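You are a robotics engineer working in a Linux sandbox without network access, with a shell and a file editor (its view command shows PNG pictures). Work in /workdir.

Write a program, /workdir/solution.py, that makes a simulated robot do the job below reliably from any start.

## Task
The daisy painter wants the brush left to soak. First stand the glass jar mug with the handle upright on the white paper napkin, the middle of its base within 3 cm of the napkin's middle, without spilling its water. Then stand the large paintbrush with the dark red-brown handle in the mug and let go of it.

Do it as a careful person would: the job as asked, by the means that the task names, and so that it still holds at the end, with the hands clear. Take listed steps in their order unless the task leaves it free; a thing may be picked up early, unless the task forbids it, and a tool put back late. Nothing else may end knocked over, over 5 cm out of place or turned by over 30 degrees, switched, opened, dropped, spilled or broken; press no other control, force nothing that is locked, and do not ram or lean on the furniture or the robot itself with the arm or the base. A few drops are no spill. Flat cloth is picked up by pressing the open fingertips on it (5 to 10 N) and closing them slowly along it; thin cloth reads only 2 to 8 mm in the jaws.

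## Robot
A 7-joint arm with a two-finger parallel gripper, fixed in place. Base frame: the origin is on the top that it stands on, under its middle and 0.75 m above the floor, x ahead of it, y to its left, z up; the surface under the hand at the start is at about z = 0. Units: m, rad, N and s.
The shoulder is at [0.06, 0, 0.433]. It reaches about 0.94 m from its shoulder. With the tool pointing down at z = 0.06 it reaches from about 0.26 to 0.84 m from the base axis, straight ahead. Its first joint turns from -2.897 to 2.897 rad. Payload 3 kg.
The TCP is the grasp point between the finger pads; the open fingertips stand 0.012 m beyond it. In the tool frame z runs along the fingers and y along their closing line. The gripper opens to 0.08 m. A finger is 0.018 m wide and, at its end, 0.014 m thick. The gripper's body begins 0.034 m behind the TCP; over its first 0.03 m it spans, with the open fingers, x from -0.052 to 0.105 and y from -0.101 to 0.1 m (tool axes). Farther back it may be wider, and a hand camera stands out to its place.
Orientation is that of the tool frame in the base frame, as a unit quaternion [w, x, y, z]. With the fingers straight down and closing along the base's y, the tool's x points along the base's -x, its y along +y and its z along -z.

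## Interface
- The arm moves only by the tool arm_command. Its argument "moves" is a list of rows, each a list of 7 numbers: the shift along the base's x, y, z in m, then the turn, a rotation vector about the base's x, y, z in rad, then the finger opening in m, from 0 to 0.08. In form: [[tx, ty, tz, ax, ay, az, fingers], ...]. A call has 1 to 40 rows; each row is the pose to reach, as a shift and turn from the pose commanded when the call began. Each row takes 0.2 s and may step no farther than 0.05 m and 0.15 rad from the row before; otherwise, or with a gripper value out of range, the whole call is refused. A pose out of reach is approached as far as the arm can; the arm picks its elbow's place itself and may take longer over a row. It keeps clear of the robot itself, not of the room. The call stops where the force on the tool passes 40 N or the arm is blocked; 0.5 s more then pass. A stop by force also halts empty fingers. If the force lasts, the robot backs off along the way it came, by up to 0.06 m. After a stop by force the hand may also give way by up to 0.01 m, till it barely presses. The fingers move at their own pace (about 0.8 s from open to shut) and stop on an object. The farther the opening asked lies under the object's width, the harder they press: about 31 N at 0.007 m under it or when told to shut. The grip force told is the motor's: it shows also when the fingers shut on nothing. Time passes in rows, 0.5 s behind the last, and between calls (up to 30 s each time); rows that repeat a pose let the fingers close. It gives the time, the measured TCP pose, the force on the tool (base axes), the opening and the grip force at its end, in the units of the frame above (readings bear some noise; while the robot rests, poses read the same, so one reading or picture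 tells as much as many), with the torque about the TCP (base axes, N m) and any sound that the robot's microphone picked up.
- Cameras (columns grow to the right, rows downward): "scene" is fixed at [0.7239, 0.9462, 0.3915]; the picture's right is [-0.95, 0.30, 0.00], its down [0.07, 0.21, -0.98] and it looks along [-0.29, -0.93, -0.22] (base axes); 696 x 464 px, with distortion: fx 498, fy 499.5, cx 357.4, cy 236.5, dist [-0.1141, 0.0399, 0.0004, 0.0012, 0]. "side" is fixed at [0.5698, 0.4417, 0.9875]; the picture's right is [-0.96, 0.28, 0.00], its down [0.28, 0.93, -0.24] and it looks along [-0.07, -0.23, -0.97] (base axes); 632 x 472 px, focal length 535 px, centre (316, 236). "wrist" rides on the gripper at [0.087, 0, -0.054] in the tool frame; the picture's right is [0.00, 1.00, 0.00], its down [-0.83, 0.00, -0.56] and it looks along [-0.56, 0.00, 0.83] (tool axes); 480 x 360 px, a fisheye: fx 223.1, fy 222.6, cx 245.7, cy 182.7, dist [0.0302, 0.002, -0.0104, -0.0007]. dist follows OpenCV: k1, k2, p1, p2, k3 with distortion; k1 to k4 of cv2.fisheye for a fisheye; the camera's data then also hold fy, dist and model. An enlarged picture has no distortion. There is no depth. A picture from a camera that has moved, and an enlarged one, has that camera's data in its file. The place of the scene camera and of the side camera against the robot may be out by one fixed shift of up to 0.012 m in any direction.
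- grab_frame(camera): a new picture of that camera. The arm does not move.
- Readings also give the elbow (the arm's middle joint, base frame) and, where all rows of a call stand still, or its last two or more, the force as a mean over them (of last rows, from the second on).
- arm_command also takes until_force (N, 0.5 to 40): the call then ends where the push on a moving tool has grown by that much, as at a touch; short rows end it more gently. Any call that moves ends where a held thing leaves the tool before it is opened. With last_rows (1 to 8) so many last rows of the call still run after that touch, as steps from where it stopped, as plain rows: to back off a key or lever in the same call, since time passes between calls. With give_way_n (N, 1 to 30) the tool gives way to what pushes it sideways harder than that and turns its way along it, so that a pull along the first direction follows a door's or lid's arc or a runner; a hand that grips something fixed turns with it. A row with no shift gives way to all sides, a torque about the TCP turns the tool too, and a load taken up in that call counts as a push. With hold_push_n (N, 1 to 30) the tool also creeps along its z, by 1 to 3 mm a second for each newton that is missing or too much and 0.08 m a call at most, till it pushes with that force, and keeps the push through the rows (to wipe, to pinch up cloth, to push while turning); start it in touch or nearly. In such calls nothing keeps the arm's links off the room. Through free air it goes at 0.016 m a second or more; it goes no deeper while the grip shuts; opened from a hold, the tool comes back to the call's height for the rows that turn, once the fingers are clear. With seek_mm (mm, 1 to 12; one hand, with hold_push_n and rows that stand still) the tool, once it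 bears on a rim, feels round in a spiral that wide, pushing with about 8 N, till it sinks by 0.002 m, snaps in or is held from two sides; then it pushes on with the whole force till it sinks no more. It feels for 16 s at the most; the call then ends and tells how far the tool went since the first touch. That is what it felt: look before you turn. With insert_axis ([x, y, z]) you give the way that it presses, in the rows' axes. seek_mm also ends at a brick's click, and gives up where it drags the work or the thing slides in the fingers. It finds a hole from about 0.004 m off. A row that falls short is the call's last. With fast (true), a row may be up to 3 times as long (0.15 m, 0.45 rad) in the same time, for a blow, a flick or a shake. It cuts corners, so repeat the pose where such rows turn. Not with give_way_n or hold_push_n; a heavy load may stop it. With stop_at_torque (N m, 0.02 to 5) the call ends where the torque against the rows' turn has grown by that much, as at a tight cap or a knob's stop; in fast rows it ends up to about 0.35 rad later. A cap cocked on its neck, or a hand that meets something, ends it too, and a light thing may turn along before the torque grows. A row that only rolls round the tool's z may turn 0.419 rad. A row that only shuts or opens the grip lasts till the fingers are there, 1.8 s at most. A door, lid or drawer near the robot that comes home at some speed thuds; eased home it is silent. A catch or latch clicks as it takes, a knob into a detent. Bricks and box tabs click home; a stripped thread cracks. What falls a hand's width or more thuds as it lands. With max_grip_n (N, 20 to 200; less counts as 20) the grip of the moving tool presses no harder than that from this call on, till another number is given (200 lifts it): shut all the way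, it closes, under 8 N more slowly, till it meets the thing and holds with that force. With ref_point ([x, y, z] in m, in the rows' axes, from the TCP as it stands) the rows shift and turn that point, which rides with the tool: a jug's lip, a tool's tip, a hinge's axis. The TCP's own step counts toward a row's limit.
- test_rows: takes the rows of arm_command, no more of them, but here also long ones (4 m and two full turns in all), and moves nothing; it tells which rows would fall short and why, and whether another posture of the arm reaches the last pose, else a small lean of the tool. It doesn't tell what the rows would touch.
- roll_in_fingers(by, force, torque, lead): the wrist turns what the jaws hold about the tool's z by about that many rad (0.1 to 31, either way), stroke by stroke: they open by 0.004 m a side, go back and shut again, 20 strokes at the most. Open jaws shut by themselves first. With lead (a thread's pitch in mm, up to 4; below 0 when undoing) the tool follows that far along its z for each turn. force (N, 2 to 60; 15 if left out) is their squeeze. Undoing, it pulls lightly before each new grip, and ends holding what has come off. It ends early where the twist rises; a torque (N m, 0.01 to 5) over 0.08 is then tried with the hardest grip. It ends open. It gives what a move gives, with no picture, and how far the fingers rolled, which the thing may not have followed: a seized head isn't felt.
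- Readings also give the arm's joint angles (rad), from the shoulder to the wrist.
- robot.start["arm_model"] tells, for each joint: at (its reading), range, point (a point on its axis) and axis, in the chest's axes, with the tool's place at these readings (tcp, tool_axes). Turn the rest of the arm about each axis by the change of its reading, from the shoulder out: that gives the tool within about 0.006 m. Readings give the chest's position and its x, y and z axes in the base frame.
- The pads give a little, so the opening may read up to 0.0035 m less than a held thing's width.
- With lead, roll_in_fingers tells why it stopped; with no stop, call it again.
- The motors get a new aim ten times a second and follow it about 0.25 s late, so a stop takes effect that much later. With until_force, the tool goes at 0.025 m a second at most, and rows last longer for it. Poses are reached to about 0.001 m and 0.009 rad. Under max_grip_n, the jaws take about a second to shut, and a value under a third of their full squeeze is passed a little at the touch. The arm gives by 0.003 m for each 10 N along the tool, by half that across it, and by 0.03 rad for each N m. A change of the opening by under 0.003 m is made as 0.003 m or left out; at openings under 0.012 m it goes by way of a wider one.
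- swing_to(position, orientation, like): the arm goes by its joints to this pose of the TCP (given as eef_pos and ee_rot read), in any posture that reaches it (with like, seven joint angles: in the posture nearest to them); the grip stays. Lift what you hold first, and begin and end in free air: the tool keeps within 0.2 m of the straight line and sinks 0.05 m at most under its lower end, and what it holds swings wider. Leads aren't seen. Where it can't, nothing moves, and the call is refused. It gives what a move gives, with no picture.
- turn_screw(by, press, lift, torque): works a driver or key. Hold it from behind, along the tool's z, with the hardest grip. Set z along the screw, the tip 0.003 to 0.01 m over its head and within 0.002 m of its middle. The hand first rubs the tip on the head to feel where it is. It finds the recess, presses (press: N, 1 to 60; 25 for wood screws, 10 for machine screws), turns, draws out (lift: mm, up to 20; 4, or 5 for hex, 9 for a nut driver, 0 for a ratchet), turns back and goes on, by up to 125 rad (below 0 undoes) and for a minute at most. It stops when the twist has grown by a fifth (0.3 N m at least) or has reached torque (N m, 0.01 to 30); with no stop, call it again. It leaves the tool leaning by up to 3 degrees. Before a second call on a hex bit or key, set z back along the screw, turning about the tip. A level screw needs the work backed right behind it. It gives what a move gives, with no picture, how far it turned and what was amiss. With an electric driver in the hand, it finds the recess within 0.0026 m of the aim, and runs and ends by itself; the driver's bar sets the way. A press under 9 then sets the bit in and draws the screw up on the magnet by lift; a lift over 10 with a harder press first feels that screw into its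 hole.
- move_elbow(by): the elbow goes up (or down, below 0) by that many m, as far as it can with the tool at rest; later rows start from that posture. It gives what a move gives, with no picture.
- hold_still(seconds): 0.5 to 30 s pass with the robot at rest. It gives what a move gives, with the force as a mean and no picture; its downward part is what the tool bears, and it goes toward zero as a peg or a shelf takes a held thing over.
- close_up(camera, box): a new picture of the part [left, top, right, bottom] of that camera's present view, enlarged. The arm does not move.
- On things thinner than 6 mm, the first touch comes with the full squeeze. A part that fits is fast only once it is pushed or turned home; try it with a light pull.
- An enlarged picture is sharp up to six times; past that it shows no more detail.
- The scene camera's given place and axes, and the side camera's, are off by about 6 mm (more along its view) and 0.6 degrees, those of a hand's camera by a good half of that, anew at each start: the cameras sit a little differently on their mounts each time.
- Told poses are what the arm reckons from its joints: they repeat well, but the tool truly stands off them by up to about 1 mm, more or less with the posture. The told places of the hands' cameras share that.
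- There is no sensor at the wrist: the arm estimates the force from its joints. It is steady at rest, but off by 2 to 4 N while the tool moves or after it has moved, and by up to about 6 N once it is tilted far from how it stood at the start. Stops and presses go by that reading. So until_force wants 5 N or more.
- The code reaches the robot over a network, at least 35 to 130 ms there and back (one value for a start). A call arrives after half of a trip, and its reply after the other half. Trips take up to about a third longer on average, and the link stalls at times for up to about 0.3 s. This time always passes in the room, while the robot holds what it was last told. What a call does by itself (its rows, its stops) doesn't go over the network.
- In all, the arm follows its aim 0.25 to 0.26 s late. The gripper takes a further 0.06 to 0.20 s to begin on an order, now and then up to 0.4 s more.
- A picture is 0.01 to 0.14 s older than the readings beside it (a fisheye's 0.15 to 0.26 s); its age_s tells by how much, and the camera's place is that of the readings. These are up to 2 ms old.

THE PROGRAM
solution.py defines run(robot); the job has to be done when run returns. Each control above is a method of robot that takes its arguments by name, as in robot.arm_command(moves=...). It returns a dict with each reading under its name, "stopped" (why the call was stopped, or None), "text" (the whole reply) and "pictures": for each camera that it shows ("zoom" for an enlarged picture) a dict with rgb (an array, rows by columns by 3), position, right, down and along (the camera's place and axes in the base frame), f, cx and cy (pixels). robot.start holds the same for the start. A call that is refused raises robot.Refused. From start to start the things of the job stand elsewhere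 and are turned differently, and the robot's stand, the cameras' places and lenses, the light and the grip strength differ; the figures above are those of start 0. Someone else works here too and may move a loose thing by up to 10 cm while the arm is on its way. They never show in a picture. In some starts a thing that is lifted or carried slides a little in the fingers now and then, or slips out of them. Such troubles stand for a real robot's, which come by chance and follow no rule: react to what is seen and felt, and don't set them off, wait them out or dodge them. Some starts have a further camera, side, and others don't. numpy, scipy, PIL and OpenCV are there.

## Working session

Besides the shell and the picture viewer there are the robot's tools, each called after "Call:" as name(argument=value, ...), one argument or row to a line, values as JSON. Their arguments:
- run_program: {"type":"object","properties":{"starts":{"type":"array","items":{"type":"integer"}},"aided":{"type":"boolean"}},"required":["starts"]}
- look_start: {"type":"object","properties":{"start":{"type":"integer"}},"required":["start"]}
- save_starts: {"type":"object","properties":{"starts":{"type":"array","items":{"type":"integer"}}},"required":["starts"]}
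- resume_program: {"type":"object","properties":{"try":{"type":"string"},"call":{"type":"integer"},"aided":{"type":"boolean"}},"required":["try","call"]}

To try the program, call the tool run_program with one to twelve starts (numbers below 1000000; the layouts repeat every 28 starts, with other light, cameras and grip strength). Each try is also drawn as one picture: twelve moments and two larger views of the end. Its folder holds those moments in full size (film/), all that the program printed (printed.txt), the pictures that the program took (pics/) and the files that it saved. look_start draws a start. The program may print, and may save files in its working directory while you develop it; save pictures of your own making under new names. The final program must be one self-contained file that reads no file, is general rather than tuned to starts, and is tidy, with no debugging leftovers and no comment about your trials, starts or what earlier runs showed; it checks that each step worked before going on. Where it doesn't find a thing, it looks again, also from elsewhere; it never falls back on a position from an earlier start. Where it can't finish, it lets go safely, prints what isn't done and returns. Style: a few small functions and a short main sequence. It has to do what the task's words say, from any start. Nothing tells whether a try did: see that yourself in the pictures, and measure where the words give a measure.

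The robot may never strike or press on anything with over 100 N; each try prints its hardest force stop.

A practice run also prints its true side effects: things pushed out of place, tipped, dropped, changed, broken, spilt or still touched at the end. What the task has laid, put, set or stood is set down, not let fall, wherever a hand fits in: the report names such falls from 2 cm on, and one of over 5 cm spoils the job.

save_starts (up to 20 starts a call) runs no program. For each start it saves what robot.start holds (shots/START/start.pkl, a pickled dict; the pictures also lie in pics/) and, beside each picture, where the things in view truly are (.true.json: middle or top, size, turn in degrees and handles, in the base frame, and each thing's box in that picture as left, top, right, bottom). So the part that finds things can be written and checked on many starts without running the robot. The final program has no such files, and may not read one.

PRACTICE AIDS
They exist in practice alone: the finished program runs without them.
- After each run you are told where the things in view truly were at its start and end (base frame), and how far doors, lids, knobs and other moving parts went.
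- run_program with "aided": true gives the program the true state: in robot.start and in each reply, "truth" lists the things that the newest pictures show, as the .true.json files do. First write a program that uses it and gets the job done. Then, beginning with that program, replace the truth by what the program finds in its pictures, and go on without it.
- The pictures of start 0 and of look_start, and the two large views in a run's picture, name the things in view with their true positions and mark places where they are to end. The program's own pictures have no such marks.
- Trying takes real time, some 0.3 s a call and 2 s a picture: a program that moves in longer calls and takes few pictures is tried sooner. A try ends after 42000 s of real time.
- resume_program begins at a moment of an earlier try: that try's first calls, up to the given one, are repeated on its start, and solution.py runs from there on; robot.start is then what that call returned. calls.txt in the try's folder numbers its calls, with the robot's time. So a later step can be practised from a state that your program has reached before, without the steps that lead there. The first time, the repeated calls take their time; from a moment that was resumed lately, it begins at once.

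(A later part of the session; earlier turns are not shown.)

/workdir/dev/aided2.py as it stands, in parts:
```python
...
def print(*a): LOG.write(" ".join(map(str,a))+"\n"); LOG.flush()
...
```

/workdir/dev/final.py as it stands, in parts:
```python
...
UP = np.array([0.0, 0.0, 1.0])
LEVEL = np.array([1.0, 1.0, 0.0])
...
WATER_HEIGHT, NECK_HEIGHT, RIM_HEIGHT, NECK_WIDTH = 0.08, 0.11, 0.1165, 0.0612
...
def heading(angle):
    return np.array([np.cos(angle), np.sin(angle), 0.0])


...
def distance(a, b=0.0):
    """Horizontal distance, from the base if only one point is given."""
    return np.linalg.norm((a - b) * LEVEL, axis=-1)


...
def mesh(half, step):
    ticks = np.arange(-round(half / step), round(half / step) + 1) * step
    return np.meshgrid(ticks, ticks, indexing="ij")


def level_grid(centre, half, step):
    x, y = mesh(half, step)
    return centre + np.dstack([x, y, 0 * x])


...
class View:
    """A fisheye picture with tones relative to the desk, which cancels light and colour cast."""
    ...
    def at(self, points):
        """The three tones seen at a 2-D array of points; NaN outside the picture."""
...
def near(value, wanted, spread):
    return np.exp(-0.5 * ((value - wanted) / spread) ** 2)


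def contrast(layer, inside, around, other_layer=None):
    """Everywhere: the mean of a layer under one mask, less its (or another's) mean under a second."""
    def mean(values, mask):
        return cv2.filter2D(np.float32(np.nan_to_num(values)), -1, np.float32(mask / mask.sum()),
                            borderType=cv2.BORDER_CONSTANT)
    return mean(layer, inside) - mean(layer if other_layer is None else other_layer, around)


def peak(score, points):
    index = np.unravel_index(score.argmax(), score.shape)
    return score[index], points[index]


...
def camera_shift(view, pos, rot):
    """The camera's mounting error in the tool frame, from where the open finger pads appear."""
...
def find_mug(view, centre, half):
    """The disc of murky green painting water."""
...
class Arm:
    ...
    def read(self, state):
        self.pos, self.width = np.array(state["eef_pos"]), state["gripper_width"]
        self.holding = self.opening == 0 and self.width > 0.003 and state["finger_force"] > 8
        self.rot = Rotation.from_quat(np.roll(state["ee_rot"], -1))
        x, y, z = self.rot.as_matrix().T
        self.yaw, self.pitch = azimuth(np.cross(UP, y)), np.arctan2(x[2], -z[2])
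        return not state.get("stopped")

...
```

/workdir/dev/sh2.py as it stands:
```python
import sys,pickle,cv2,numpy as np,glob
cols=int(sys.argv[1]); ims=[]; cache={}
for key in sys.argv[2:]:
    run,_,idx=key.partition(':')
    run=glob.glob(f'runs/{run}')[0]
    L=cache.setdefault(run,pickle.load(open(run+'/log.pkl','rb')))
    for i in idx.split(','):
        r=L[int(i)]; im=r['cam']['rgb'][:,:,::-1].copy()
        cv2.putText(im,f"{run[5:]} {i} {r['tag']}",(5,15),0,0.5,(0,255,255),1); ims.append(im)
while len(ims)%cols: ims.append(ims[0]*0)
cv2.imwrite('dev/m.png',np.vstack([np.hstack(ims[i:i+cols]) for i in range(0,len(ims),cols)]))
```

```bash
cd /workdir && python3 dev/sh2.py 3 017_start58:22,23,24,27,28,31 && cat runs/017_start58/printed.txt | tail -20; sed -n 60,104p runs/017_start58/trace.txt | cut -c1-200
```

```text
the mug does not stand on the napkin
  69.6 mv n6 [0.3973, 0.4505, 0.438] F [0.9, 0.6, 0.0] w 0.0794 ff 0.1  
  71.4 mv n6 [0.3618, 0.3199, 0.4384] F [0.7, -0.9, -1.5] w 0.0794 ff 0.1  
look 16 guesses r mug[0.456, 0.404, 0.062]0.0 apkin[0.439, 0.404, 0.003] brush[0.596, 0.186, 0.005]178.0
  find_handle -> (0.896, [0.6245, 0.1866, 0.005], [-0.9986, 0.0523, 0.0])
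  75.5 mv n10 [0.6079, 0.2447, 0.4387] F [-0.2, 0.5, -1.4] w 0.0794 ff 0.0  
  77.2 mv n6 [0.6069, 0.2448, 0.2871] F [0.9, -0.5, -1.3] w 0.0794 ff 0.1  
look 17 locate r mug[0.456, 0.404, 0.062]0.0 apkin[0.439, 0.404, 0.003] brush[0.596, 0.186, 0.005]178.0
  find_handle -> (0.938, [0.6258, 0.1857, 0.005], [-0.9986, 0.0523, 0.0])
  fit_handle -> (0.909, [0.7091, 0.182, 0.005], [-0.9992, 0.0406, 0.0])
  fit_handle -> (0.744, [0.5408, 0.1894, 0.005], [0.9989, -0.0462, 0.0])
  brush_pose -> ([0.7091, 0.182, 0.005], [-0.9992, 0.0406, 0.0])
  bare_desk -> True
  bare_desk -> False
  81.8 mv n17 [0.6919, 0.1826, 0.2873] F [-1.6, 1.7, -0.6] w 0.0182 ff 0.1  
  83.8 mv n7 [0.6927, 0.1823, 0.1004] F [-1.5, 0.1, -1.2] w 0.0182 ff 0.1  
  85.1 mv n4 [0.692, 0.1835, 0.0424] F [0.5, 0.3, -1.8] w 0.0182 ff 0.0  
look 18 hover r mug[0.456, 0.404, 0.062]0.0 apkin[0.439, 0.404, 0.003] brush[0.596, 0.186, 0.005]178.0
  fit_handle -> (0.807, [0.7131, 0.1816, 0.005], [-0.9993, 0.0375, 0.0])
  hover -> [0.6961, 0.1822, 0.0]
  86.7 mv n4 [0.6955, 0.1775, 0.0337] F [-0.2, -0.8, 0.1] w 0.0182 ff 0.1  
  89.0 mv n9 [0.6964, 0.1765, 0.0123] F [-0.8, -0.8, 0.6] w 0.0182 ff 0.1  
  90.2 mv n2 [0.6964, 0.1765, 0.0123] F [-0.7, -1.0, 0.4] w 0.0061 ff 25.0  
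  91.8 mv n5 [0.6952, 0.1549, 0.0129] F [0.2, 1.7, 0.2] w 0.0061 ff 24.7  
  92.9 mv n2 [0.6952, 0.1549, 0.0128] F [0.1, 1.8, 0.0] w 0.0179 ff 0.0  
  94.1 mv n3 [0.6951, 0.1548, 0.0531] F [0.7, -0.6, -0.5] w 0.0179 ff 0.1  
  95.5 mv n4 [0.6946, 0.1553, 0.1002] F [-0.5, 0.1, -2.0] w 0.0802 ff 0.0  
  97.4 mv n7 [0.6958, 0.1542, 0.2883] F [0.3, -0.6, -1.1] w 0.0802 ff 0.0  
  101.4 mv n17 [0.6087, 0.2437, 0.2881] F [0.2, -0.7, -1.4] w 0.0802 ff 0.2  
look 19 locate r mug[0.456, 0.404, 0.062]0.0 apkin[0.439, 0.404, 0.003] brush[0.594, 0.158, 0.005]178.0
  find_handle -> (0.937, [0.6241, 0.1568, 0.005], [1.0, 0.0, 0.0])
  fit_handle -> (0.771, [0.5393, 0.1604, 0.005], [0.9992, -0.0396, 0.0])
  fit_handle -> (0.877, [0.7074, 0.1547, 0.005], [-0.9995, 0.0301, 0.0])
  brush_pose -> ([0.7074, 0.1547, 0.005], [-0.9995, 0.0301, 0.0])
  bare_desk -> True
  bare_desk -> True
  105.9 mv n17 [0.6351, 0.157, 0.2875] F [0.5, 0.8, -1.0] w 0.0179 ff 0.1  
  107.9 mv n7 [0.6352, 0.1569, 0.0991] F [0.3, -1.0, 0.3] w 0.0179 ff 0.0  
  109.3 mv n4 [0.6354, 0.1562, 0.0431] F [-0.3, -0.8, -1.7] w 0.0179 ff 0.0  
look 20 hover r mug[0.456, 0.404, 0.062]0.0 apkin[0.439, 0.404, 0.003] brush[0.526, 0.123, 0.005]179.0
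  fit_handle -> (0.000, [0.705, 0.1545, 0.005], [-0.9999, -0.014, 0.0])
  hover -> None
  110.4 mv n2 [0.6359, 0.1566, 0.0431] F [-0.9, -0.3, -1.0] w 0.022 ff 0.0  
  111.8 mv n4 [0.6358, 0.1565, 0.0834] F [0.4, -0.8, -0.1] w 0.022 ff 0.0  
  grasp_brush -> False
  113.2 mv n3 [0.6356, 0.1565, 0.1] F [0.1, -0.7, -1.7] w 0.0802 ff 0.0  
```

View /workdir/dev/m.png

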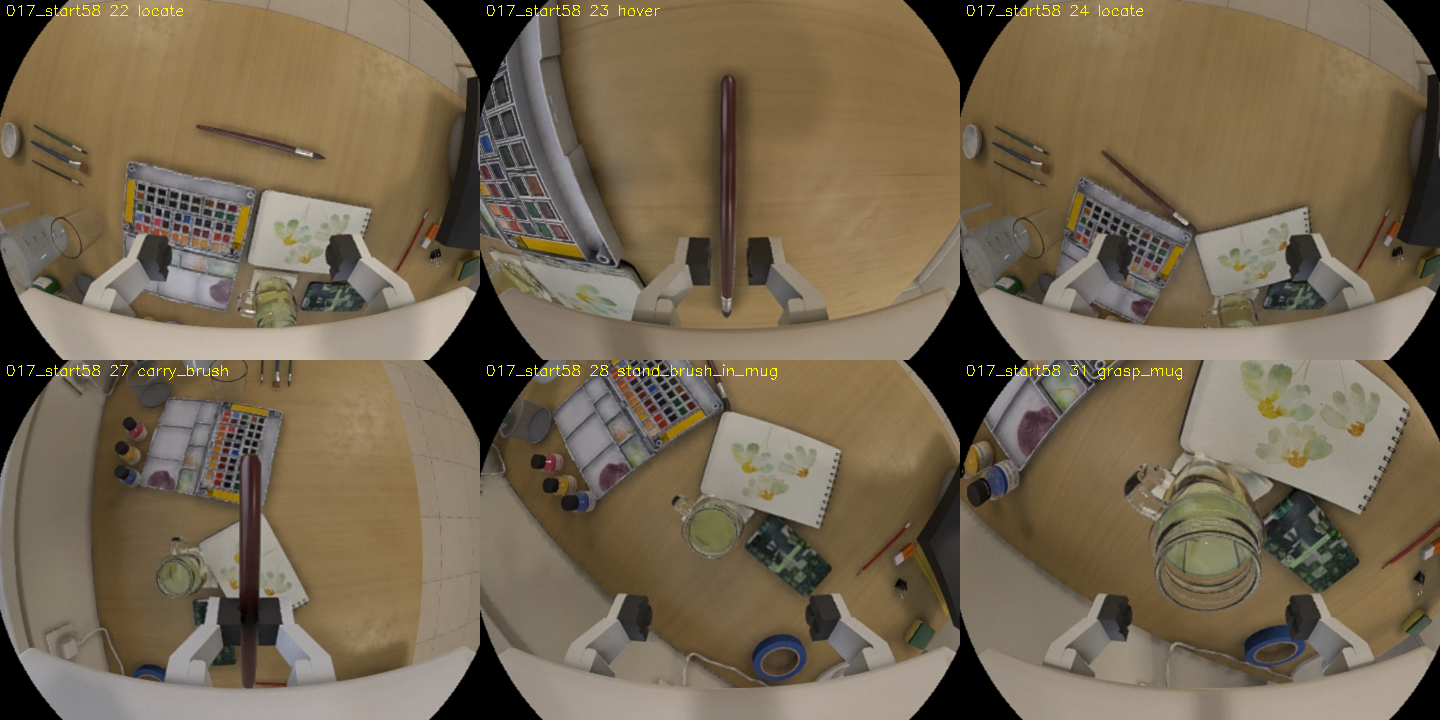

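View /workdir/runs/017_start58/film.png

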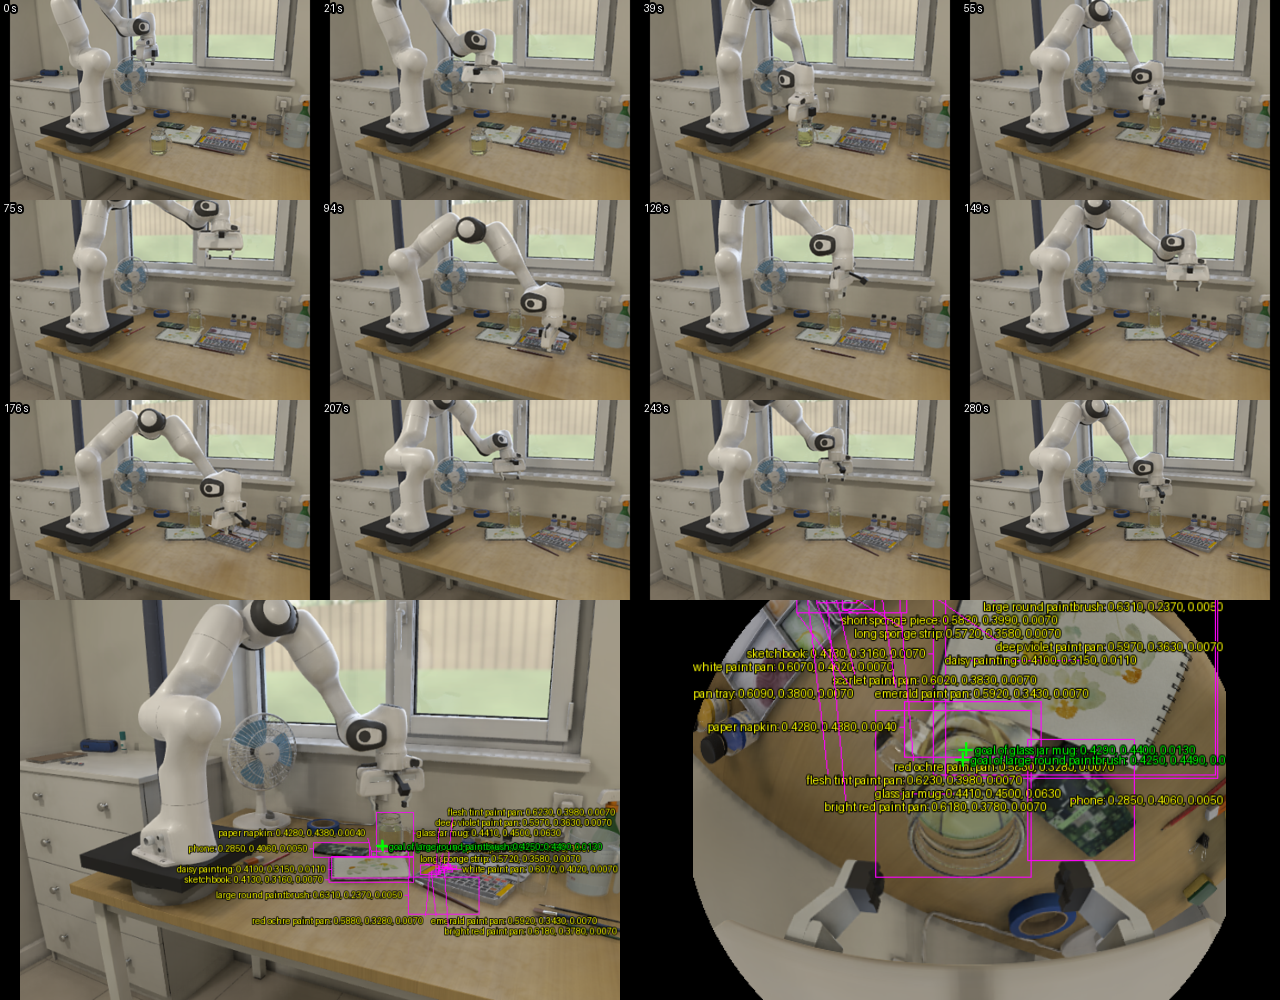

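```bash
cd /workdir && cat > dev/t8.py <<'EOF'
import sys,pickle,glob,cv2,numpy as np
sys.path.insert(0,'dev')
from final import *
import final
from scipy.spatial.transform import Rotation as R
rows=[]
for f in sorted(glob.glob('runs/*/log.pkl')):
    L=pickle.load(open(f,'rb'))
    for i,r in enumerate(L):
        if r.get('tag')!='grasp_mug' or not r.get('truth'): continue
        if not 0.14<r['pos'][2]<0.17: continue
        T={t['name']:t for t in r['truth']}
        if 'glass jar mug' not in T: continue
        m=T['glass jar mug']; c=np.array(m['centre'])*LEVEL-0.0165*heading(np.radians(m['yaw']))
        v=View(r['cam']); rot=R.from_matrix(r['rot']); v.position+=rot.apply(camera_shift(v,r['pos'],rot))
        rows.append((f.split('/')[1],i,v,r['pos']*LEVEL,c,m['centre'][2]))
pickle.dump([(a,b,v.camera,v.position,p,c,z) for a,b,v,p,c,z in rows],open('dev/close.pkl','wb'))
ims=[]
for a,b,v,p,c,z in rows:
    s,pl=find_mug(v,p,0.08)
    print(a,b,'z',z,'true off %.3f'%distance(p,c),'score %.2f'%s,'off %.3f'%distance(pl,p))
EOF
python3 dev/t8.py
```

```text
011_start15 5 z 0.059 true off 0.002 score 0.53 off 0.006
011_start16 4 z 0.059 true off 0.002 score 0.62 off 0.006
011_start16 7 z 0.059 true off 0.001 score 0.48 off 0.004
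011_start16 9 z 0.059 true off 0.001 score 0.49 off 0.004
011_start16 11 z 0.059 true off 0.002 score 0.48 off 0.006
011_start16 13 z 0.059 true off 0.002 score 0.48 off 0.004
011_start16 16 z 0.06 true off 0.001 score 0.37 off 0.004
011_start17 5 z 0.059 true off 0.002 score 0.60 off 0.002
011_start36 5 z 0.059 true off 0.002 score 0.59 off 0.002
012_start16 5 z 0.059 true off 0.003 score 0.61 off 0.006
012_start16 8 z 0.059 true off 0.002 score 0.58 off 0.004
012_start41 5 z 0.059 true off 0.004 score 0.62 off 0.002
012_start46 5 z 0.059 true off 0.001 score 0.57 off 0.007
012_start46 8 z 0.059 true off 0.003 score 0.58 off 0.003
012_start48 5 z 0.059 true off 0.001 score 0.59 off 0.004
012_start50 5 z 0.059 true off 0.001 score 0.55 off 0.004
012_start64 4 z 0.059 true off 0.002 score 0.57 off 0.004
013_start16 5 z 0.059 true off 0.001 score 0.61 off 0.006
013_start16 7 z 0.059 true off 0.002 score 0.63 off 0.004
013_start16 9 z 0.059 true off 0.002 score 0.62 off 0.006
013_start16 11 z 0.059 true off 0.003 score 0.61 off 0.006
013_start16 14 z 0.059 true off 0.003 score 0.57 off 0.003
013_start41 5 z 0.059 true off 0.003 score 0.60 off 0.004
013_start41 7 z 0.059 true off 0.003 score 0.60 off 0.002
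013_start41 9 z 0.059 true off 0.001 score 0.59 off 0.004
013_start41 11 z 0.059 true off 0.002 score 0.59 off 0.004
013_start41 13 z 0.059 true off 0.002 score 0.59 off 0.004
013_start64 4 z 0.059 true off 0.001 score 0.52 off 0.004
013_start64 6 z 0.059 true off 0.002 score 0.51 off 0.003
013_start64 8 z 0.059 true off 0.001 score 0.52 off 0.002
013_start64 10 z 0.059 true off 0.001 score 0.52 off 0.004
013_start64 12 z 0.059 true off 0.001 score 0.52 off 0.004
014_start16 5 z 0.059 true off 0.001 score 0.62 off 0.002
014_start16 13 z 0.059 true off 0.003 score 0.62 off 0.004
014_start16 23 z 0.059 true off 0.001 score 0.61 off 0.004
014_start16 31 z 0.059 true off 0.000 score 0.61 off 0.004
014_start16 40 z 0.059 true off 0.001 score 0.62 off 0.004
014_start43 6 z 0.059 true off 0.001 score 0.45 off 0.006
014_start47 5 z 0.059 true off 0.003 score 0.59 off 0.004
014_start52 6 z 0.059 true off 0.001 score 0.60 off 0.006
015_start45 7 z 0.059 true off 0.064 score 0.77 off 0.062
015_start45 12 z 0.059 true off 0.002 score 0.56 off 0.006
015_start49 7 z 0.059 true off 0.065 score 0.61 off 0.065
015_start49 12 z 0.059 true off 0.002 score 0.55 off 0.008
016_start51 6 z 0.059 true off 0.002 score 0.64 off 0.004
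016_start51 9 z 0.07 true off 0.002 score 0.60 off 0.004
016_start58 5 z 0.059 true off 0.001 score 0.61 off 0.003
016_start58 8 z 0.059 true off 0.002 score 0.59 off 0.003
016_start61 7 z 0.059 true off 0.001 score 0.64 off 0.004
016_start61 10 z 0.065 true off 0.014 score 0.41 off 0.007
017_start51 5 z 0.059 true off 0.003 score 0.63 off 0.007
017_start58 4 z 0.059 true off 0.002 score 0.61 off 0.002
017_start58 31 z 0.063 true off 0.001 score 0.26 off 0.016
017_start58 33 z 0.063 true off 0.001 score 0.26 off 0.020
017_start58 35 z 0.063 true off 0.003 score 0.28 off 0.016
017_start58 37 z 0.063 true off 0.001 score 0.27 off 0.017
017_start58 39 z 0.063 true off 0.000 score 0.27 off 0.016
017_start58 41 z 0.063 true off 0.003 score 0.28 off 0.014
017_start58 43 z 0.063 true off 0.002 score 0.26 off 0.021
017_start58 45 z 0.063 true off 0.001 score 0.26 off 0.020
017_start58 47 z 0.063 true off 0.001 score 0.27 off 0.016
017_start58 49 z 0.063 true off 0.002 score 0.26 off 0.017
017_start58 51 z 0.063 true off 0.002 score 0.27 off 0.020
017_start58 53 z 0.063 true off 0.002 score 0.28 off 0.016
017_start61 6 z 0.059 true off 0.002 score 0.62 off 0.003
```

```bash
cd /workdir && cat > dev/t9.py <<'EOF'
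import sys,pickle,glob,cv2,numpy as np
sys.path.insert(0,'dev')
from final import *
D=pickle.load(open('dev/close.pkl','rb'))
sel=[('011_start16',16),('014_start43',6),('016_start51',9),('016_start61',10),('017_start58',4),('017_start58',31)]
cols=[]
for a,b,cam,vp,p,c,z in D:
    if (a,b) not in sel: continue
    v=View(cam); v.position=vp
    pts=level_grid(p+WATER_HEIGHT*UP,0.07,0.0005)
    red,yellow,light=v.at(pts)
    murky = near(yellow, 0.08, 0.1) * (abs(red + 0.16) < 0.11) * (light > -0.4)
    v2=View(cam); v2.position=vp; v2.tones=cam['rgb'].astype(np.float32)
    rgb=np.nan_to_num(np.moveaxis(v2.at(pts),0,-1))[:,:,::-1]
    g=lambda x:np.dstack([np.clip(np.nan_to_num(x)*255,0,255)]*3)
    im=np.vstack([rgb,g(murky),g(0.5+red*2),g(0.5+yellow*2)]).astype(np.uint8).copy()
    for k in range(4): cv2.circle(im,(140,140+281*k),56,(0,0,255),1)
    cols.append(im)
    r=np.hypot(*mesh(0.07,0.0005))<0.02
    print(a,b,[np.round(np.nanpercentile(x[r],[10,50,90]),2) for x in (red,yellow,light)])
cv2.imwrite('dev/m.png',np.hstack(cols))
EOF
python3 dev/t9.py
```

```text
011_start16 16 [array([-0.15, -0.12, -0.09]), array([-0.17, -0.03,  0.03]), array([-0.11, -0.01,  0.15])]
014_start43 6 [array([-0.13, -0.12, -0.09]), array([-0.18, -0.  ,  0.05]), array([-0.35, -0.24, -0.15])]
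016_start51 9 [array([-0.19, -0.18, -0.15]), array([-0.1 ,  0.01,  0.08]), array([-0.28, -0.08,  0.  ])]
016_start61 10 [array([-0.16, -0.11, -0.08]), array([-0.14, -0.05,  0.04]), array([-0.48, -0.32, -0.16])]
017_start58 4 [array([-0.11, -0.1 , -0.07]), array([-0.1 ,  0.07,  0.15]), array([-0.35, -0.23, -0.18])]
017_start58 31 [array([-0.2 , -0.18, -0.14]), array([-0.17, -0.1 ,  0.01]), array([0.01, 0.27, 0.33])]
```

View /workdir/dev/m.png

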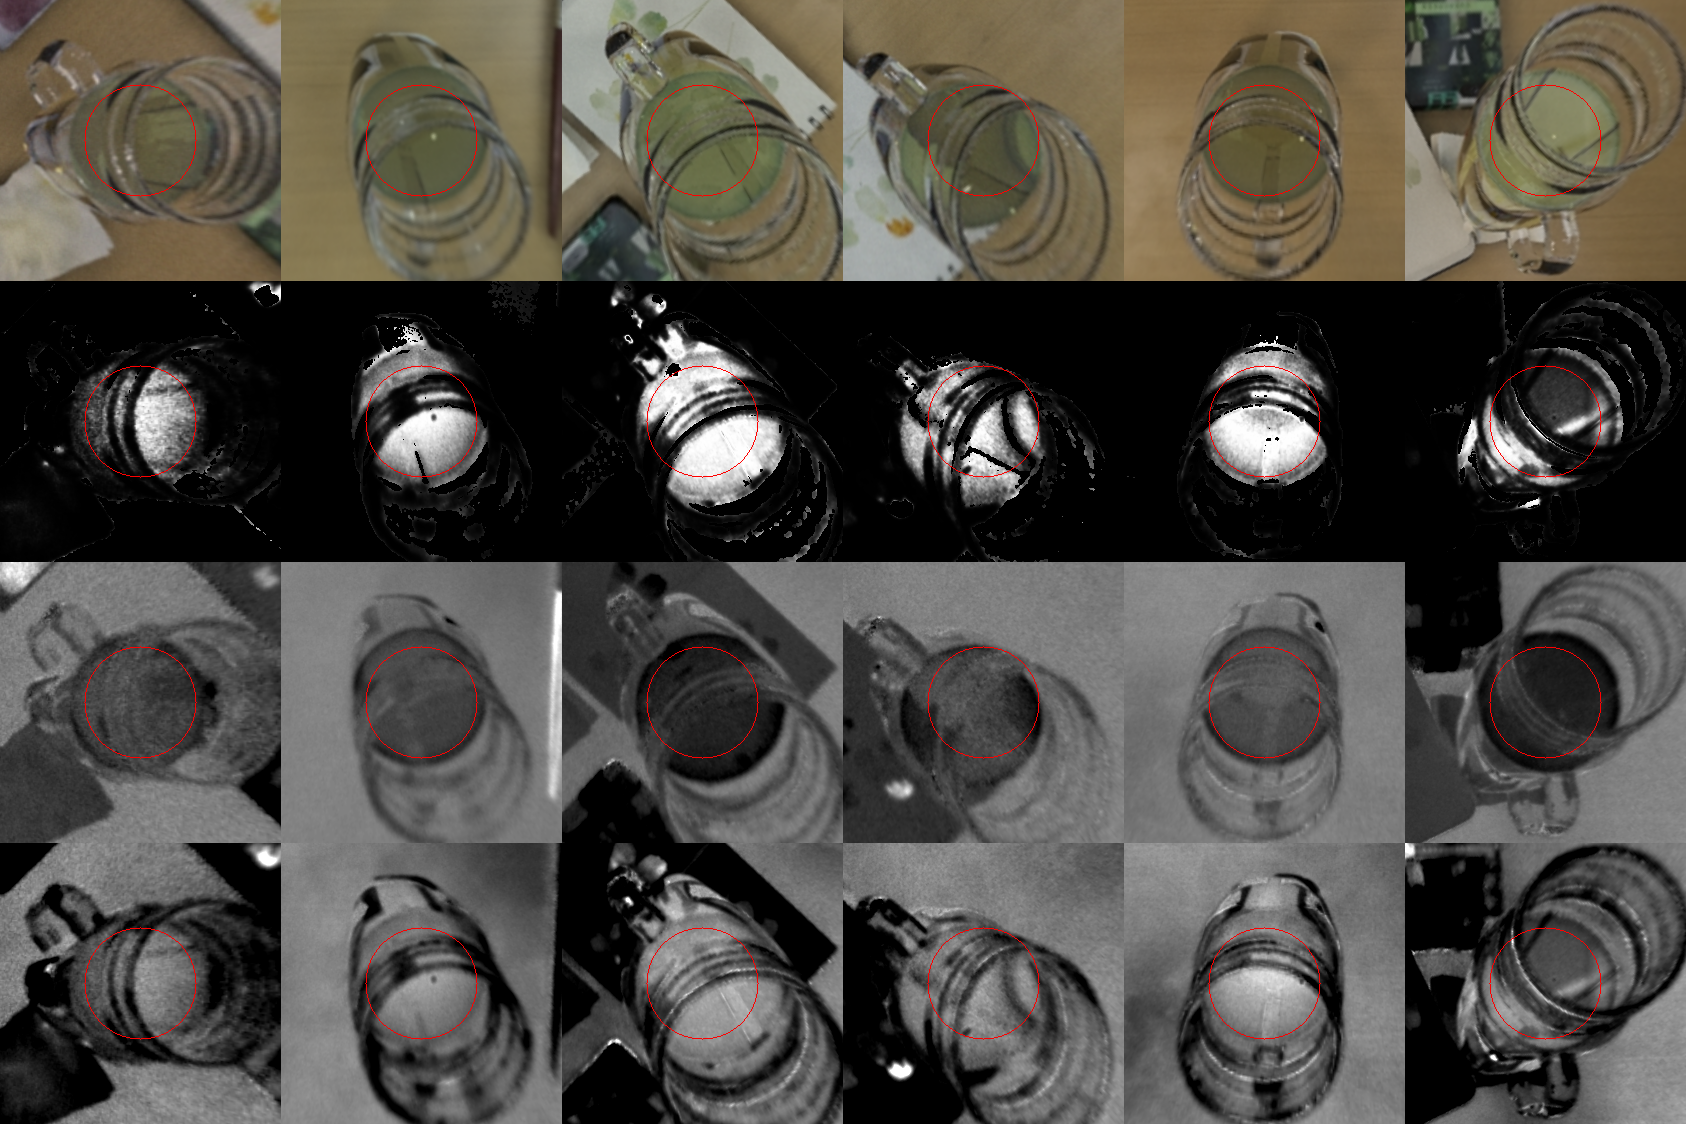

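```bash
cd /workdir && cat > dev/t10.py <<'EOF'
import sys,pickle,glob,cv2,numpy as np,os
sys.path.insert(0,'dev')
from final import *
from scipy.spatial.transform import Rotation as R
if not os.path.exists('dev/still.pkl'):
    rows=[]
    for f in sorted(glob.glob('runs/*/log.pkl')):
        L=pickle.load(open(f,'rb'))
        shifts=[]
        for i,r in enumerate(L):
            if 'cam' not in r or 'rot' not in r or 'width' not in r: continue
            rot=R.from_matrix(r['rot'])
            if r['width']>0.079 and len(shifts)<5: shifts.append(camera_shift(View(r['cam']),r['pos'],rot))
            if r.get('tag') not in('grasp_mug','carry_brush','stand_brush_in_mug') or not r.get('truth') or not shifts: continue
            T={t['name']:t for t in r['truth']}
            if 'glass jar mug' not in T: continue
            m=T['glass jar mug']; c=np.array(m['centre'])*LEVEL-0.0165*heading(np.radians(m['yaw']))
            if r['tag']=='grasp_mug' and not 0.14<r['pos'][2]<0.17: continue
            rows.append((f.split('/')[1],i,r['tag'],r['cam'],np.array(r['cam']['position'])+rot.apply(np.median(shifts,axis=0)),c,m['centre'][2]))
    pickle.dump(rows,open('dev/still.pkl','wb'))
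rows=pickle.load(open('dev/still.pkl','rb'))
def variant(k,t0,t1,lo):
    def f(view,centre,half):
        points = level_grid(centre * LEVEL + WATER_HEIGHT * UP, half, 0.002)
        red, yellow, light = view.at(points)
        murky=np.clip((k*yellow-red-t0)/t1,0,1)*(light>lo)
        radius = np.hypot(*mesh(0.05, 0.002))
        return peak(contrast(murky, radius < 0.028, abs(radius - 0.045) < 0.005), points * LEVEL)
    return f
V=dict(old=find_mug,a=variant(0.5,0.02,0.08,-0.6),b=variant(0.4,0.03,0.07,-0.6),c=variant(0.35,0.04,0.05,-0.6),d=variant(0.4,0.03,0.05,-0.5))
views=[]
for a,b,tag,cam,vp,c,z in rows:
    v=View(cam); v.position=vp; views.append(v)
rng=np.random.default_rng(0)
for name,f in V.items():
    res={}
    for (a,b,tag,cam,vp,c,z),v in zip(rows,views):
        s,p=f(v,c,0.08)
        neg=[]
        for d in (0.025,0.04,0.06,0.08,0.1):
            for ang in np.arange(6)*np.pi/3:
                q=c+d*heading(ang+d*30); s2,p2=f(v,q,0.08)
                if distance(p2,q)<0.014: neg.append(s2)
        res.setdefault(tag,[]).append((s,distance(p,c),max(neg,default=0),a,b,z))
    for tag,r in res.items():
        print(name,tag,len(r),'min',[(round(float(x[0]),2),x[3],x[4]) for x in sorted(r)[:2]],'off',[(round(float(x[1]),3),x[3],x[4]) for x in sorted(r,key=lambda x:-x[1])[:3]],'neg %.2f'%max(x[2] for x in r))
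EOF
python3 dev/t10.py
```

```text
old grasp_mug 65 min [(0.26, '017_start58', 39), (0.26, '017_start58', 33)] off [(0.021, '017_start58', 33), (0.021, '017_start58', 35), (0.021, '017_start58', 37)] neg 0.28
old stand_brush_in_mug 10 min [(0.1, '011_start15', 17), (0.12, '011_start17', 17)] off [(0.008, '011_start36', 21), (0.006, '011_start15', 17), (0.006, '011_start16', 28)] neg 0.00
old carry_brush 14 min [(0.33, '017_start58', 27), (0.78, '015_start49', 31)] off [(0.008, '016_start61', 27), (0.008, '012_start50', 13), (0.006, '015_start49', 31)] neg 0.00
a grasp_mug 65 min [(0.63, '013_start16', 14), (0.67, '011_start16', 7)] off [(0.008, '014_start47', 5), (0.008, '014_start43', 6), (0.008, '016_start61', 10)] neg 0.55
a stand_brush_in_mug 10 min [(0.85, '011_start15', 17), (0.86, '011_start36', 21)] off [(0.004, '015_start45', 28), (0.004, '011_start16', 28), (0.003, '011_start16', 27)] neg 0.32
a carry_brush 14 min [(0.93, '017_start58', 27), (0.95, '016_start61', 27)] off [(0.006, '012_start50', 13), (0.004, '012_start41', 13), (0.004, '015_start49', 31)] neg 0.00
b grasp_mug 65 min [(0.64, '013_start16', 14), (0.65, '011_start16', 7)] off [(0.008, '014_start47', 5), (0.008, '014_start43', 6), (0.008, '016_start61', 10)] neg 0.57
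b stand_brush_in_mug 10 min [(0.83, '011_start15', 17), (0.85, '011_start17', 17)] off [(0.004, '015_start45', 28), (0.004, '011_start16', 27), (0.003, '011_start36', 21)] neg 0.39
b carry_brush 14 min [(0.93, '017_start58', 27), (0.94, '017_start61', 29)] off [(0.006, '012_start50', 13), (0.004, '012_start41', 13), (0.004, '017_start61', 29)] neg 0.48
c grasp_mug 65 min [(0.65, '011_start16', 7), (0.66, '011_start16', 13)] off [(0.008, '014_start47', 5), (0.008, '016_start51', 6), (0.008, '016_start61', 10)] neg 0.57
c stand_brush_in_mug 10 min [(0.81, '011_start15', 17), (0.83, '011_start17', 17)] off [(0.006, '011_start16', 27), (0.004, '015_start45', 28), (0.004, '011_start17', 17)] neg 0.44
c carry_brush 14 min [(0.91, '017_start61', 29), (0.91, '012_start50', 13)] off [(0.006, '012_start50', 13), (0.004, '012_start41', 13), (0.004, '012_start46', 16)] neg 0.00
d grasp_mug 65 min [(0.69, '013_start16', 14), (0.69, '011_start16', 7)] off [(0.01, '013_start16', 14), (0.008, '013_start41', 7), (0.008, '014_start47', 5)] neg 0.55
d stand_brush_in_mug 10 min [(0.81, '011_start15', 17), (0.84, '011_start17', 17)] off [(0.006, '011_start16', 27), (0.004, '015_start45', 28), (0.003, '011_start15', 17)] neg 0.41
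d carry_brush 14 min [(0.92, '017_start58', 27), (0.92, '017_start61', 29)] off [(0.006, '012_start50', 13), (0.004, '012_start41', 13), (0.004, '017_start61', 29)] neg 0.55
```

```bash
cd /workdir && cat > dev/t11.py <<'EOF'
import sys,pickle,glob,cv2,numpy as np,os
sys.path.insert(0,'dev')
from final import *
from scipy.spatial.transform import Rotation as R
def mk(mask):
    def f(view,centre,half,score_only=False):
        points = level_grid(centre * LEVEL + WATER_HEIGHT * UP, half, 0.002)
        murky=mask(*view.at(points))
        radius = np.hypot(*mesh(0.05, 0.002))
        s=contrast(murky, radius < 0.028, abs(radius - 0.045) < 0.005)
        return (s,points*LEVEL) if score_only else peak(s, points * LEVEL)
    return f
V=dict(old=mk(lambda r,y,l:near(y,0.08,0.1)*(abs(r+0.16)<0.11)*(l>-0.4)),
 a=mk(lambda r,y,l:np.clip((0.5*y-r-0.02)/0.08,0,1)*(l>-0.6)),
 e=mk(lambda r,y,l:np.clip((0.5*y-r-0.02)/0.08,0,1)*(l>-0.5)*(r>-0.27)*(r<-0.05)*(y<0.28)),
 f=mk(lambda r,y,l:np.clip((0.5*y-r-0.03)/0.06,0,1)*(l>-0.45)*(abs(r+0.16)<0.11)*(abs(y-0.04)<0.22)),
 g=mk(lambda r,y,l:(0.5*y-r>0.06)*(l>-0.45)*(abs(r+0.16)<0.11)*(abs(y-0.04)<0.2)),
)
rows=pickle.load(open('dev/still.pkl','rb'))
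views=[]
for a,b,tag,cam,vp,c,z in rows:
    v=View(cam); v.position=vp; views.append(v)
for name,f in V.items():
    res={}
    for (a,b,tag,cam,vp,c,z),v in zip(rows,views):
        s,p=f(v,c,0.08)
        neg=[(0,0)]
        for d in (0.025,0.04,0.06,0.08,0.1):
            for ang in np.arange(6)*np.pi/3:
                q=c+d*heading(ang+d*30); s2,p2=f(v,q,0.14)
                if distance(p2,q)<0.014: neg.append((round(float(s2),2),d))
        res.setdefault(tag,[]).append((s,distance(p,c),max(neg),a,b,z))
    for tag,r in res.items():
        print(name,tag,len(r),'min',[(round(float(x[0]),2),x[3],x[4]) for x in sorted(r)[:2]],'off %.3f'%max(x[1] for x in r),'neg',max((x[2],x[3],x[4]) for x in r))
# wide search
wide=[]
for fn in sorted(glob.glob('runs/*/log.pkl')):
    L=pickle.load(open(fn,'rb'))
    for i,r in enumerate(L):
        if r.get('tag') in('guesses','locate') and r.get('truth'):
            T={t['name']:t for t in r['truth']}
            m=T.get('glass jar mug')
            c=None if m is None else np.array(m['centre'])*LEVEL-0.0165*heading(np.radians(m['yaw']))
            wide.append((fn.split('/')[1],i,r['tag'],View(r['cam']),c))
wide=wide[::2]
print(len(wide))
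for name,f in V.items():
    pos=[];neg=[];err=[]
    for a,b,tag,v,c in wide:
        s,pts=f(v,v.position,0.42,True)
        m=distance(pts,c)<0.04 if c is not None else np.zeros(s.shape,bool)
        neg.append((round(float(s[~m].max()),2),a,b))
        if m.any() and distance(c,v.position)<0.2:
            pos.append((round(float(s[m].max()),2),a,b))
            if distance(c,v.position)<0.05: err.append(distance(peak(s*m,pts)[1],c))
    print(name,'pos',sorted(pos)[:3],'neg',sorted(neg)[-3:],'err',np.round(np.percentile(err,[50,95,100]),4))
EOF
python3 dev/t11.py
```

```text
old grasp_mug 65 min [(0.26, '017_start58', 39), (0.26, '017_start58', 33)] off 0.021 neg ((0.28, 0.025), '017_start58', 41)
old stand_brush_in_mug 10 min [(0.1, '011_start15', 17), (0.12, '011_start17', 17)] off 0.008 neg ((0, 0), '017_start58', 28)
old carry_brush 14 min [(0.33, '017_start58', 27), (0.78, '015_start49', 31)] off 0.008 neg ((0, 0), '017_start61', 29)
a grasp_mug 65 min [(0.63, '013_start16', 14), (0.67, '011_start16', 7)] off 0.008 neg ((0, 0), '017_start61', 6)
a stand_brush_in_mug 10 min [(0.85, '011_start15', 17), (0.86, '011_start36', 21)] off 0.004 neg ((0, 0), '017_start58', 28)
a carry_brush 14 min [(0.93, '017_start58', 27), (0.95, '016_start61', 27)] off 0.006 neg ((0, 0), '017_start61', 29)
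e grasp_mug 65 min [(0.65, '013_start16', 14), (0.68, '011_start16', 7)] off 0.008 neg ((0, 0), '017_start61', 6)
e stand_brush_in_mug 10 min [(0.28, '011_start15', 17), (0.31, '011_start36', 21)] off 0.026 neg ((0, 0), '017_start58', 28)
e carry_brush 14 min [(0.93, '017_start58', 27), (0.96, '016_start61', 27)] off 0.006 neg ((0, 0), '017_start61', 29)
f grasp_mug 65 min [(0.65, '013_start16', 14), (0.67, '015_start49', 12)] off 0.008 neg ((0, 0), '017_start61', 6)
f stand_brush_in_mug 10 min [(0.25, '011_start15', 17), (0.29, '011_start36', 21)] off 0.026 neg ((0.25, 0.025), '011_start15', 17)
f carry_brush 14 min [(0.94, '017_start58', 27), (0.98, '016_start61', 27)] off 0.006 neg ((0, 0), '017_start61', 29)
g grasp_mug 65 min [(0.66, '015_start49', 12), (0.66, '013_start16', 14)] off 0.008 neg ((0, 0), '017_start61', 6)
g stand_brush_in_mug 10 min [(0.23, '011_start15', 17), (0.29, '011_start17', 17)] off 0.026 neg ((0.24, 0.025), '011_start15', 17)
g carry_brush 14 min [(0.93, '017_start58', 27), (0.98, '016_start61', 27)] off 0.006 neg ((0, 0), '017_start61', 29)
164
old pos [(0.23, '011_start17', 9), (0.39, '013_start16', 25), (0.45, '013_start16', 23)] neg [(0.72, '017_start58', 21), (0.73, '017_start51', 23), (0.75, '016_start51', 23)] err [0.0039 0.0064 0.0151]
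a pos [(0.71, '013_start16', 25), (0.76, '013_start16', 19), (0.81, '012_start64', 0)] neg [(0.81, '016_start58', 21), (0.82, '011_start17', 12), (0.83, '015_start49', 8)] err [0.0041 0.0064 0.0123]
e pos [(0.71, '013_start16', 25), (0.77, '013_start16', 19), (0.81, '012_start64', 0)] neg [(0.76, '011_start16', 32), (0.76, '012_start46', 12), (0.76, '012_start48', 11)] err [0.0042 0.0064 0.0123]
f pos [(0.65, '013_start16', 25), (0.76, '013_start16', 19), (0.81, '013_start16', 23)] neg [(0.78, '015_start45', 30), (0.79, '012_start64', 8), (0.8, '012_start48', 11)] err [0.0041 0.0064 0.0123]
g pos [(0.65, '013_start16', 25), (0.77, '013_start16', 19), (0.81, '012_start64', 0)] neg [(0.83, '012_start16', 12), (0.84, '012_start48', 11), (0.84, '012_start50', 9)] err [0.004  0.0065 0.0123]
```

```bash
cd /workdir && python3 dev/sh2.py 4 011_start17:9,17,12 011_start15:17 011_start36:21 013_start16:25,23 017_start58:21 016_start51:23 015_start49:8 012_start48:11 011_start16:32
```

```text
(no output)
```

View /workdir/dev/m.png

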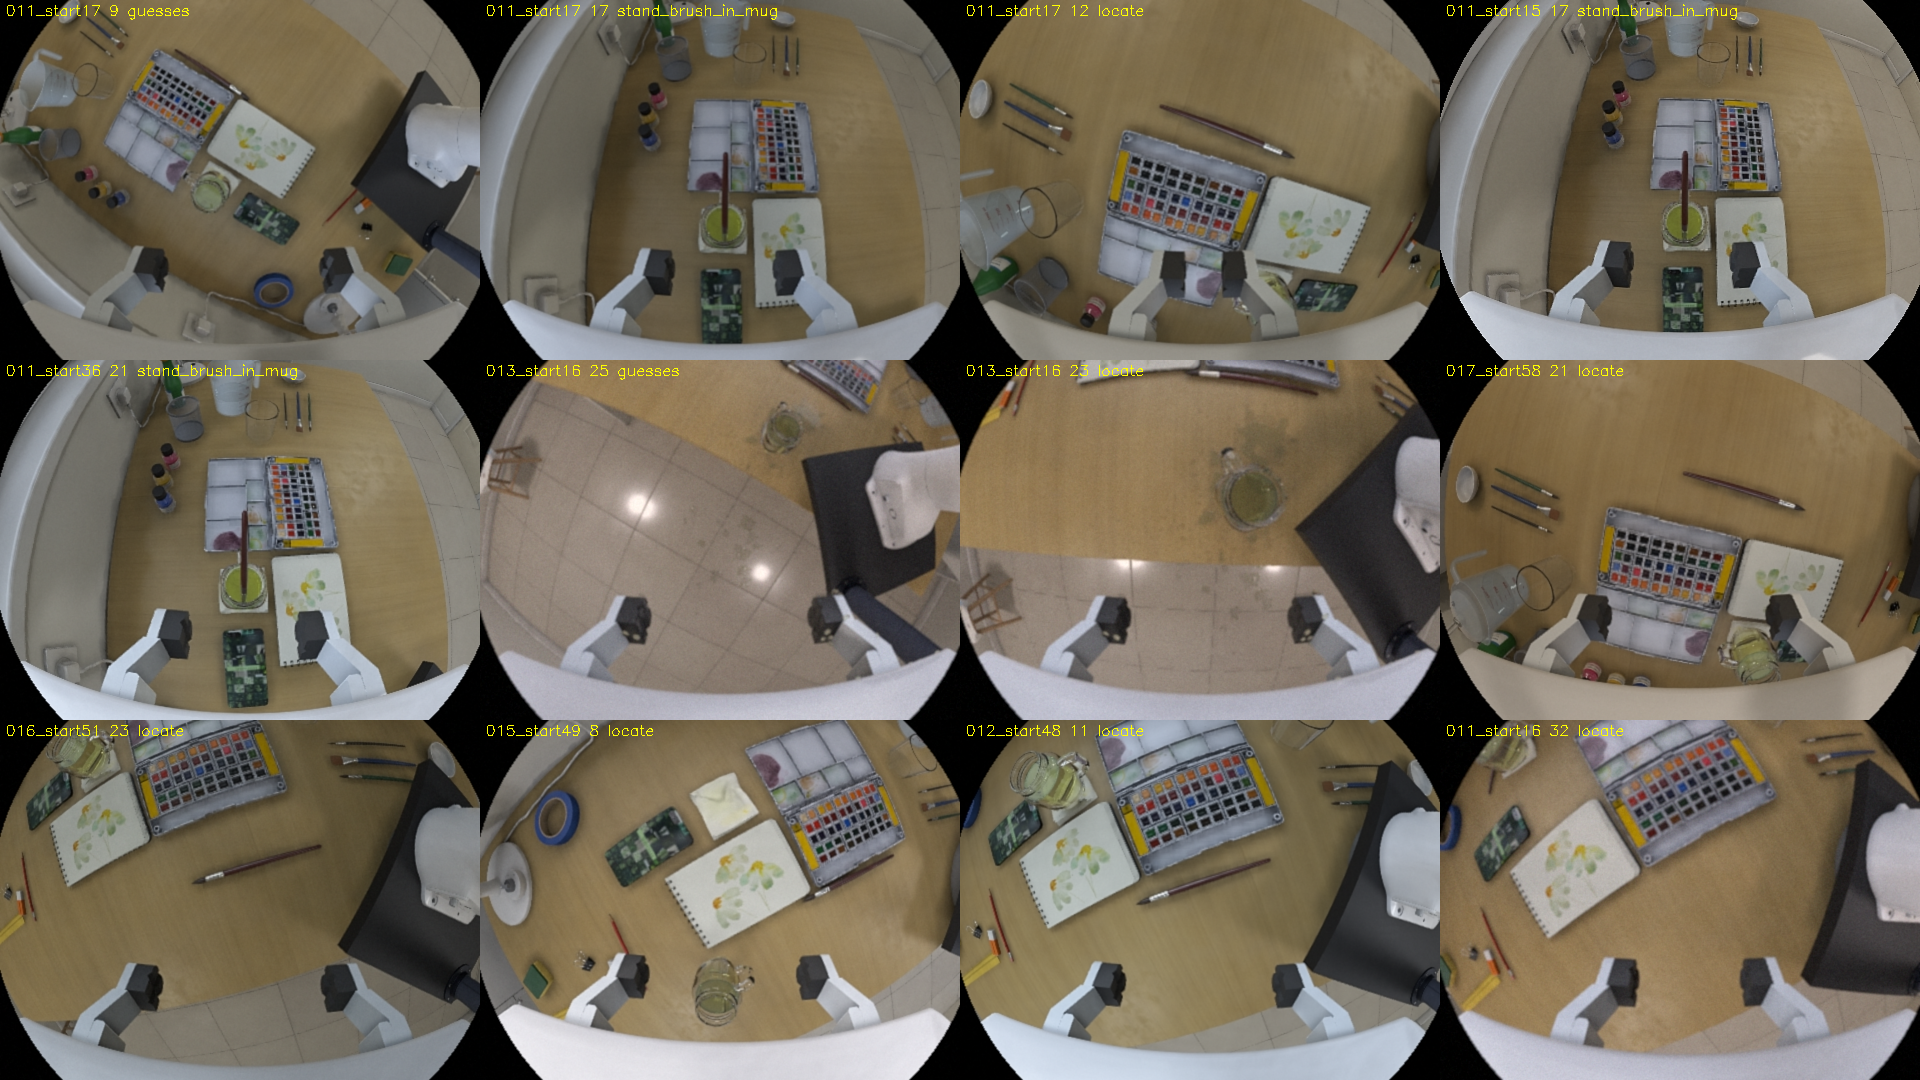

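```bash
cd /workdir && cat > dev/t12.py <<'EOF'
import sys,pickle,glob,cv2,numpy as np,os,json
sys.path.insert(0,'dev')
from final import *
exec(open('dev/t11.py').read().split("V=dict")[0].split("as R\n")[1])
V=dict(old=mk(lambda r,y,l:near(y,0.08,0.1)*(abs(r+0.16)<0.11)*(l>-0.4)),
 a=mk(lambda r,y,l:np.clip((0.5*y-r-0.02)/0.08,0,1)*(l>-0.6)),
 h=mk(lambda r,y,l:np.clip((0.5*y-r-0.02)/0.08,0,1)*(l>-0.45)),
 i=mk(lambda r,y,l:np.clip((0.5*y-r-0.02)/0.08,0,1)*(l>-0.45)*(r<-0.05)),
 j=mk(lambda r,y,l:np.clip((0.5*y-r-0.02)/0.08,0,1)*(l>-0.45)*(abs(r+0.17)<0.12)),
 k=mk(lambda r,y,l:np.clip((0.5*y-r-0.02)/0.08,0,1)*(l>-0.45)*(abs(r+0.17)<0.12)*(y>-0.2)),
)
wide=[]
for fn in sorted(glob.glob('runs/*/log.pkl')):
    L=pickle.load(open(fn,'rb')); c=None
    for i,r in enumerate(L):
        if not r.get('truth'): continue
        T={t['name']:t for t in r['truth']}
        m=T.get('glass jar mug')
        if m is not None: c=np.array(m['centre'])*LEVEL-0.0165*heading(np.radians(m['yaw']))
        if r.get('tag') in('guesses','locate') and c is not None:
            wide.append((fn.split('/')[1],i,r['tag'],View(r['cam']),c,T))
print(len(wide))
for name,f in V.items():
    pos=[];neg=[];err=[]
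    for a,b,tag,v,c,T in wide:
        s,pts=f(v,v.position,0.42 if tag=='guesses' else 0.26,True)
        m=distance(pts,c)<0.08
        sn,pn=peak(s*~m,pts)
        nm=min(T,key=lambda k:distance(np.array(T[k]['centre']),pn))
        neg.append((round(float(sn),2),a,b,nm,round(float(distance(np.array(T[nm]['centre']),pn)),2)))
        if distance(c,v.position)<0.2:
            pos.append((round(float(s[m].max()),2),a,b))
            if distance(c,v.position)<0.05: err.append(distance(peak(s*m,pts)[1],c))
    print(name,'pos',sorted(pos)[:5],'\n   neg',sorted(neg)[-5:],'med',np.median([n[0] for n in neg]),'err',np.round(np.percentile(err,[50,95,100]),4))
EOF
python3 dev/t12.py
```

```text
328
old pos [(0.22, '015_start45', 25), (0.23, '011_start15', 9), (0.23, '011_start17', 9), (0.39, '013_start16', 25), (0.41, '013_start16', 16)] 
   neg [(0.3, '017_start58', 25, 'glass jar mug', 0.07), (0.33, '011_start36', 16, 'glass jar mug', 0.07), (0.33, '014_start52', 2, 'glass jar mug', 0.08), (0.46, '015_start49', 9, 'glass jar mug', 0.07), (0.47, '015_start49', 2, 'glass jar mug', 0.07)] med 0.08 err [0.004  0.0059 0.0151]
a pos [(0.71, '013_start16', 25), (0.76, '013_start16', 19), (0.78, '011_start16', 29), (0.8, '016_start51', 7), (0.81, '012_start64', 0)] 
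   neg [(0.73, '011_start16', 30, 'phone', 0.06), (0.73, '017_start61', 25, 'daisy painting', 0.12), (0.73, '017_start61', 27, 'daisy painting', 0.12), (0.75, '011_start16', 38, 'water mister', 0.01), (0.8, '011_start16', 37, 'desk lamp plug', 0.16)] med 0.6 err [0.0042 0.0062 0.0123]
h pos [(0.65, '013_start16', 25), (0.75, '013_start16', 19), (0.78, '011_start16', 29), (0.78, '013_start16', 24), (0.8, '016_start51', 7)] 
   neg [(0.73, '016_start51', 0, 'paper napkin', 0.14), (0.73, '017_start51', 0, 'paper napkin', 0.14), (0.75, '013_start16', 31, 'paper napkin', 0.14), (0.77, '011_start16', 38, 'water mister', 0.02), (0.81, '011_start16', 37, 'brush pot', 0.16)] med 0.53 err [0.0043 0.0062 0.0123]
i pos [(0.65, '013_start16', 25), (0.75, '013_start16', 19), (0.78, '011_start16', 29), (0.78, '013_start16', 24), (0.8, '013_start16', 16)] 
   neg [(0.73, '016_start51', 0, 'paper napkin', 0.14), (0.73, '017_start51', 0, 'paper napkin', 0.14), (0.75, '011_start16', 38, 'water mister', 0.03), (0.75, '013_start16', 31, 'paper napkin', 0.14), (0.84, '011_start16', 37, 'brush pot', 0.15)] med 0.53 err [0.0044 0.0062 0.0123]
j pos [(0.65, '013_start16', 25), (0.75, '013_start16', 19), (0.78, '011_start16', 29), (0.78, '013_start16', 24), (0.8, '013_start16', 16)] 
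   neg [(0.55, '011_start17', 2, 'paper napkin', 0.12), (0.55, '013_start16', 24, 'large round paintbrush', 0.15), (0.55, '013_start16', 31, 'large round paintbrush', 0.16), (0.56, '014_start43', 4, 'large round paintbrush', 0.15), (0.62, '012_start46', 3, 'paper napkin', 0.16)] med 0.41 err [0.0044 0.0062 0.0123]
k pos [(0.65, '013_start16', 25), (0.75, '013_start16', 19), (0.78, '011_start16', 29), (0.78, '013_start16', 24), (0.8, '013_start16', 16)] 
   neg [(0.44, '013_start16', 27, 'paper napkin', 0.14), (0.46, '015_start49', 2, 'glass jar mug', 0.07), (0.46, '015_start49', 9, 'glass jar mug', 0.07), (0.49, '017_start58', 24, 'daisy painting', 0.07), (0.53, '011_start36', 16, 'glass jar mug', 0.07)] med 0.32 err [0.0043 0.0062 0.0123]
```

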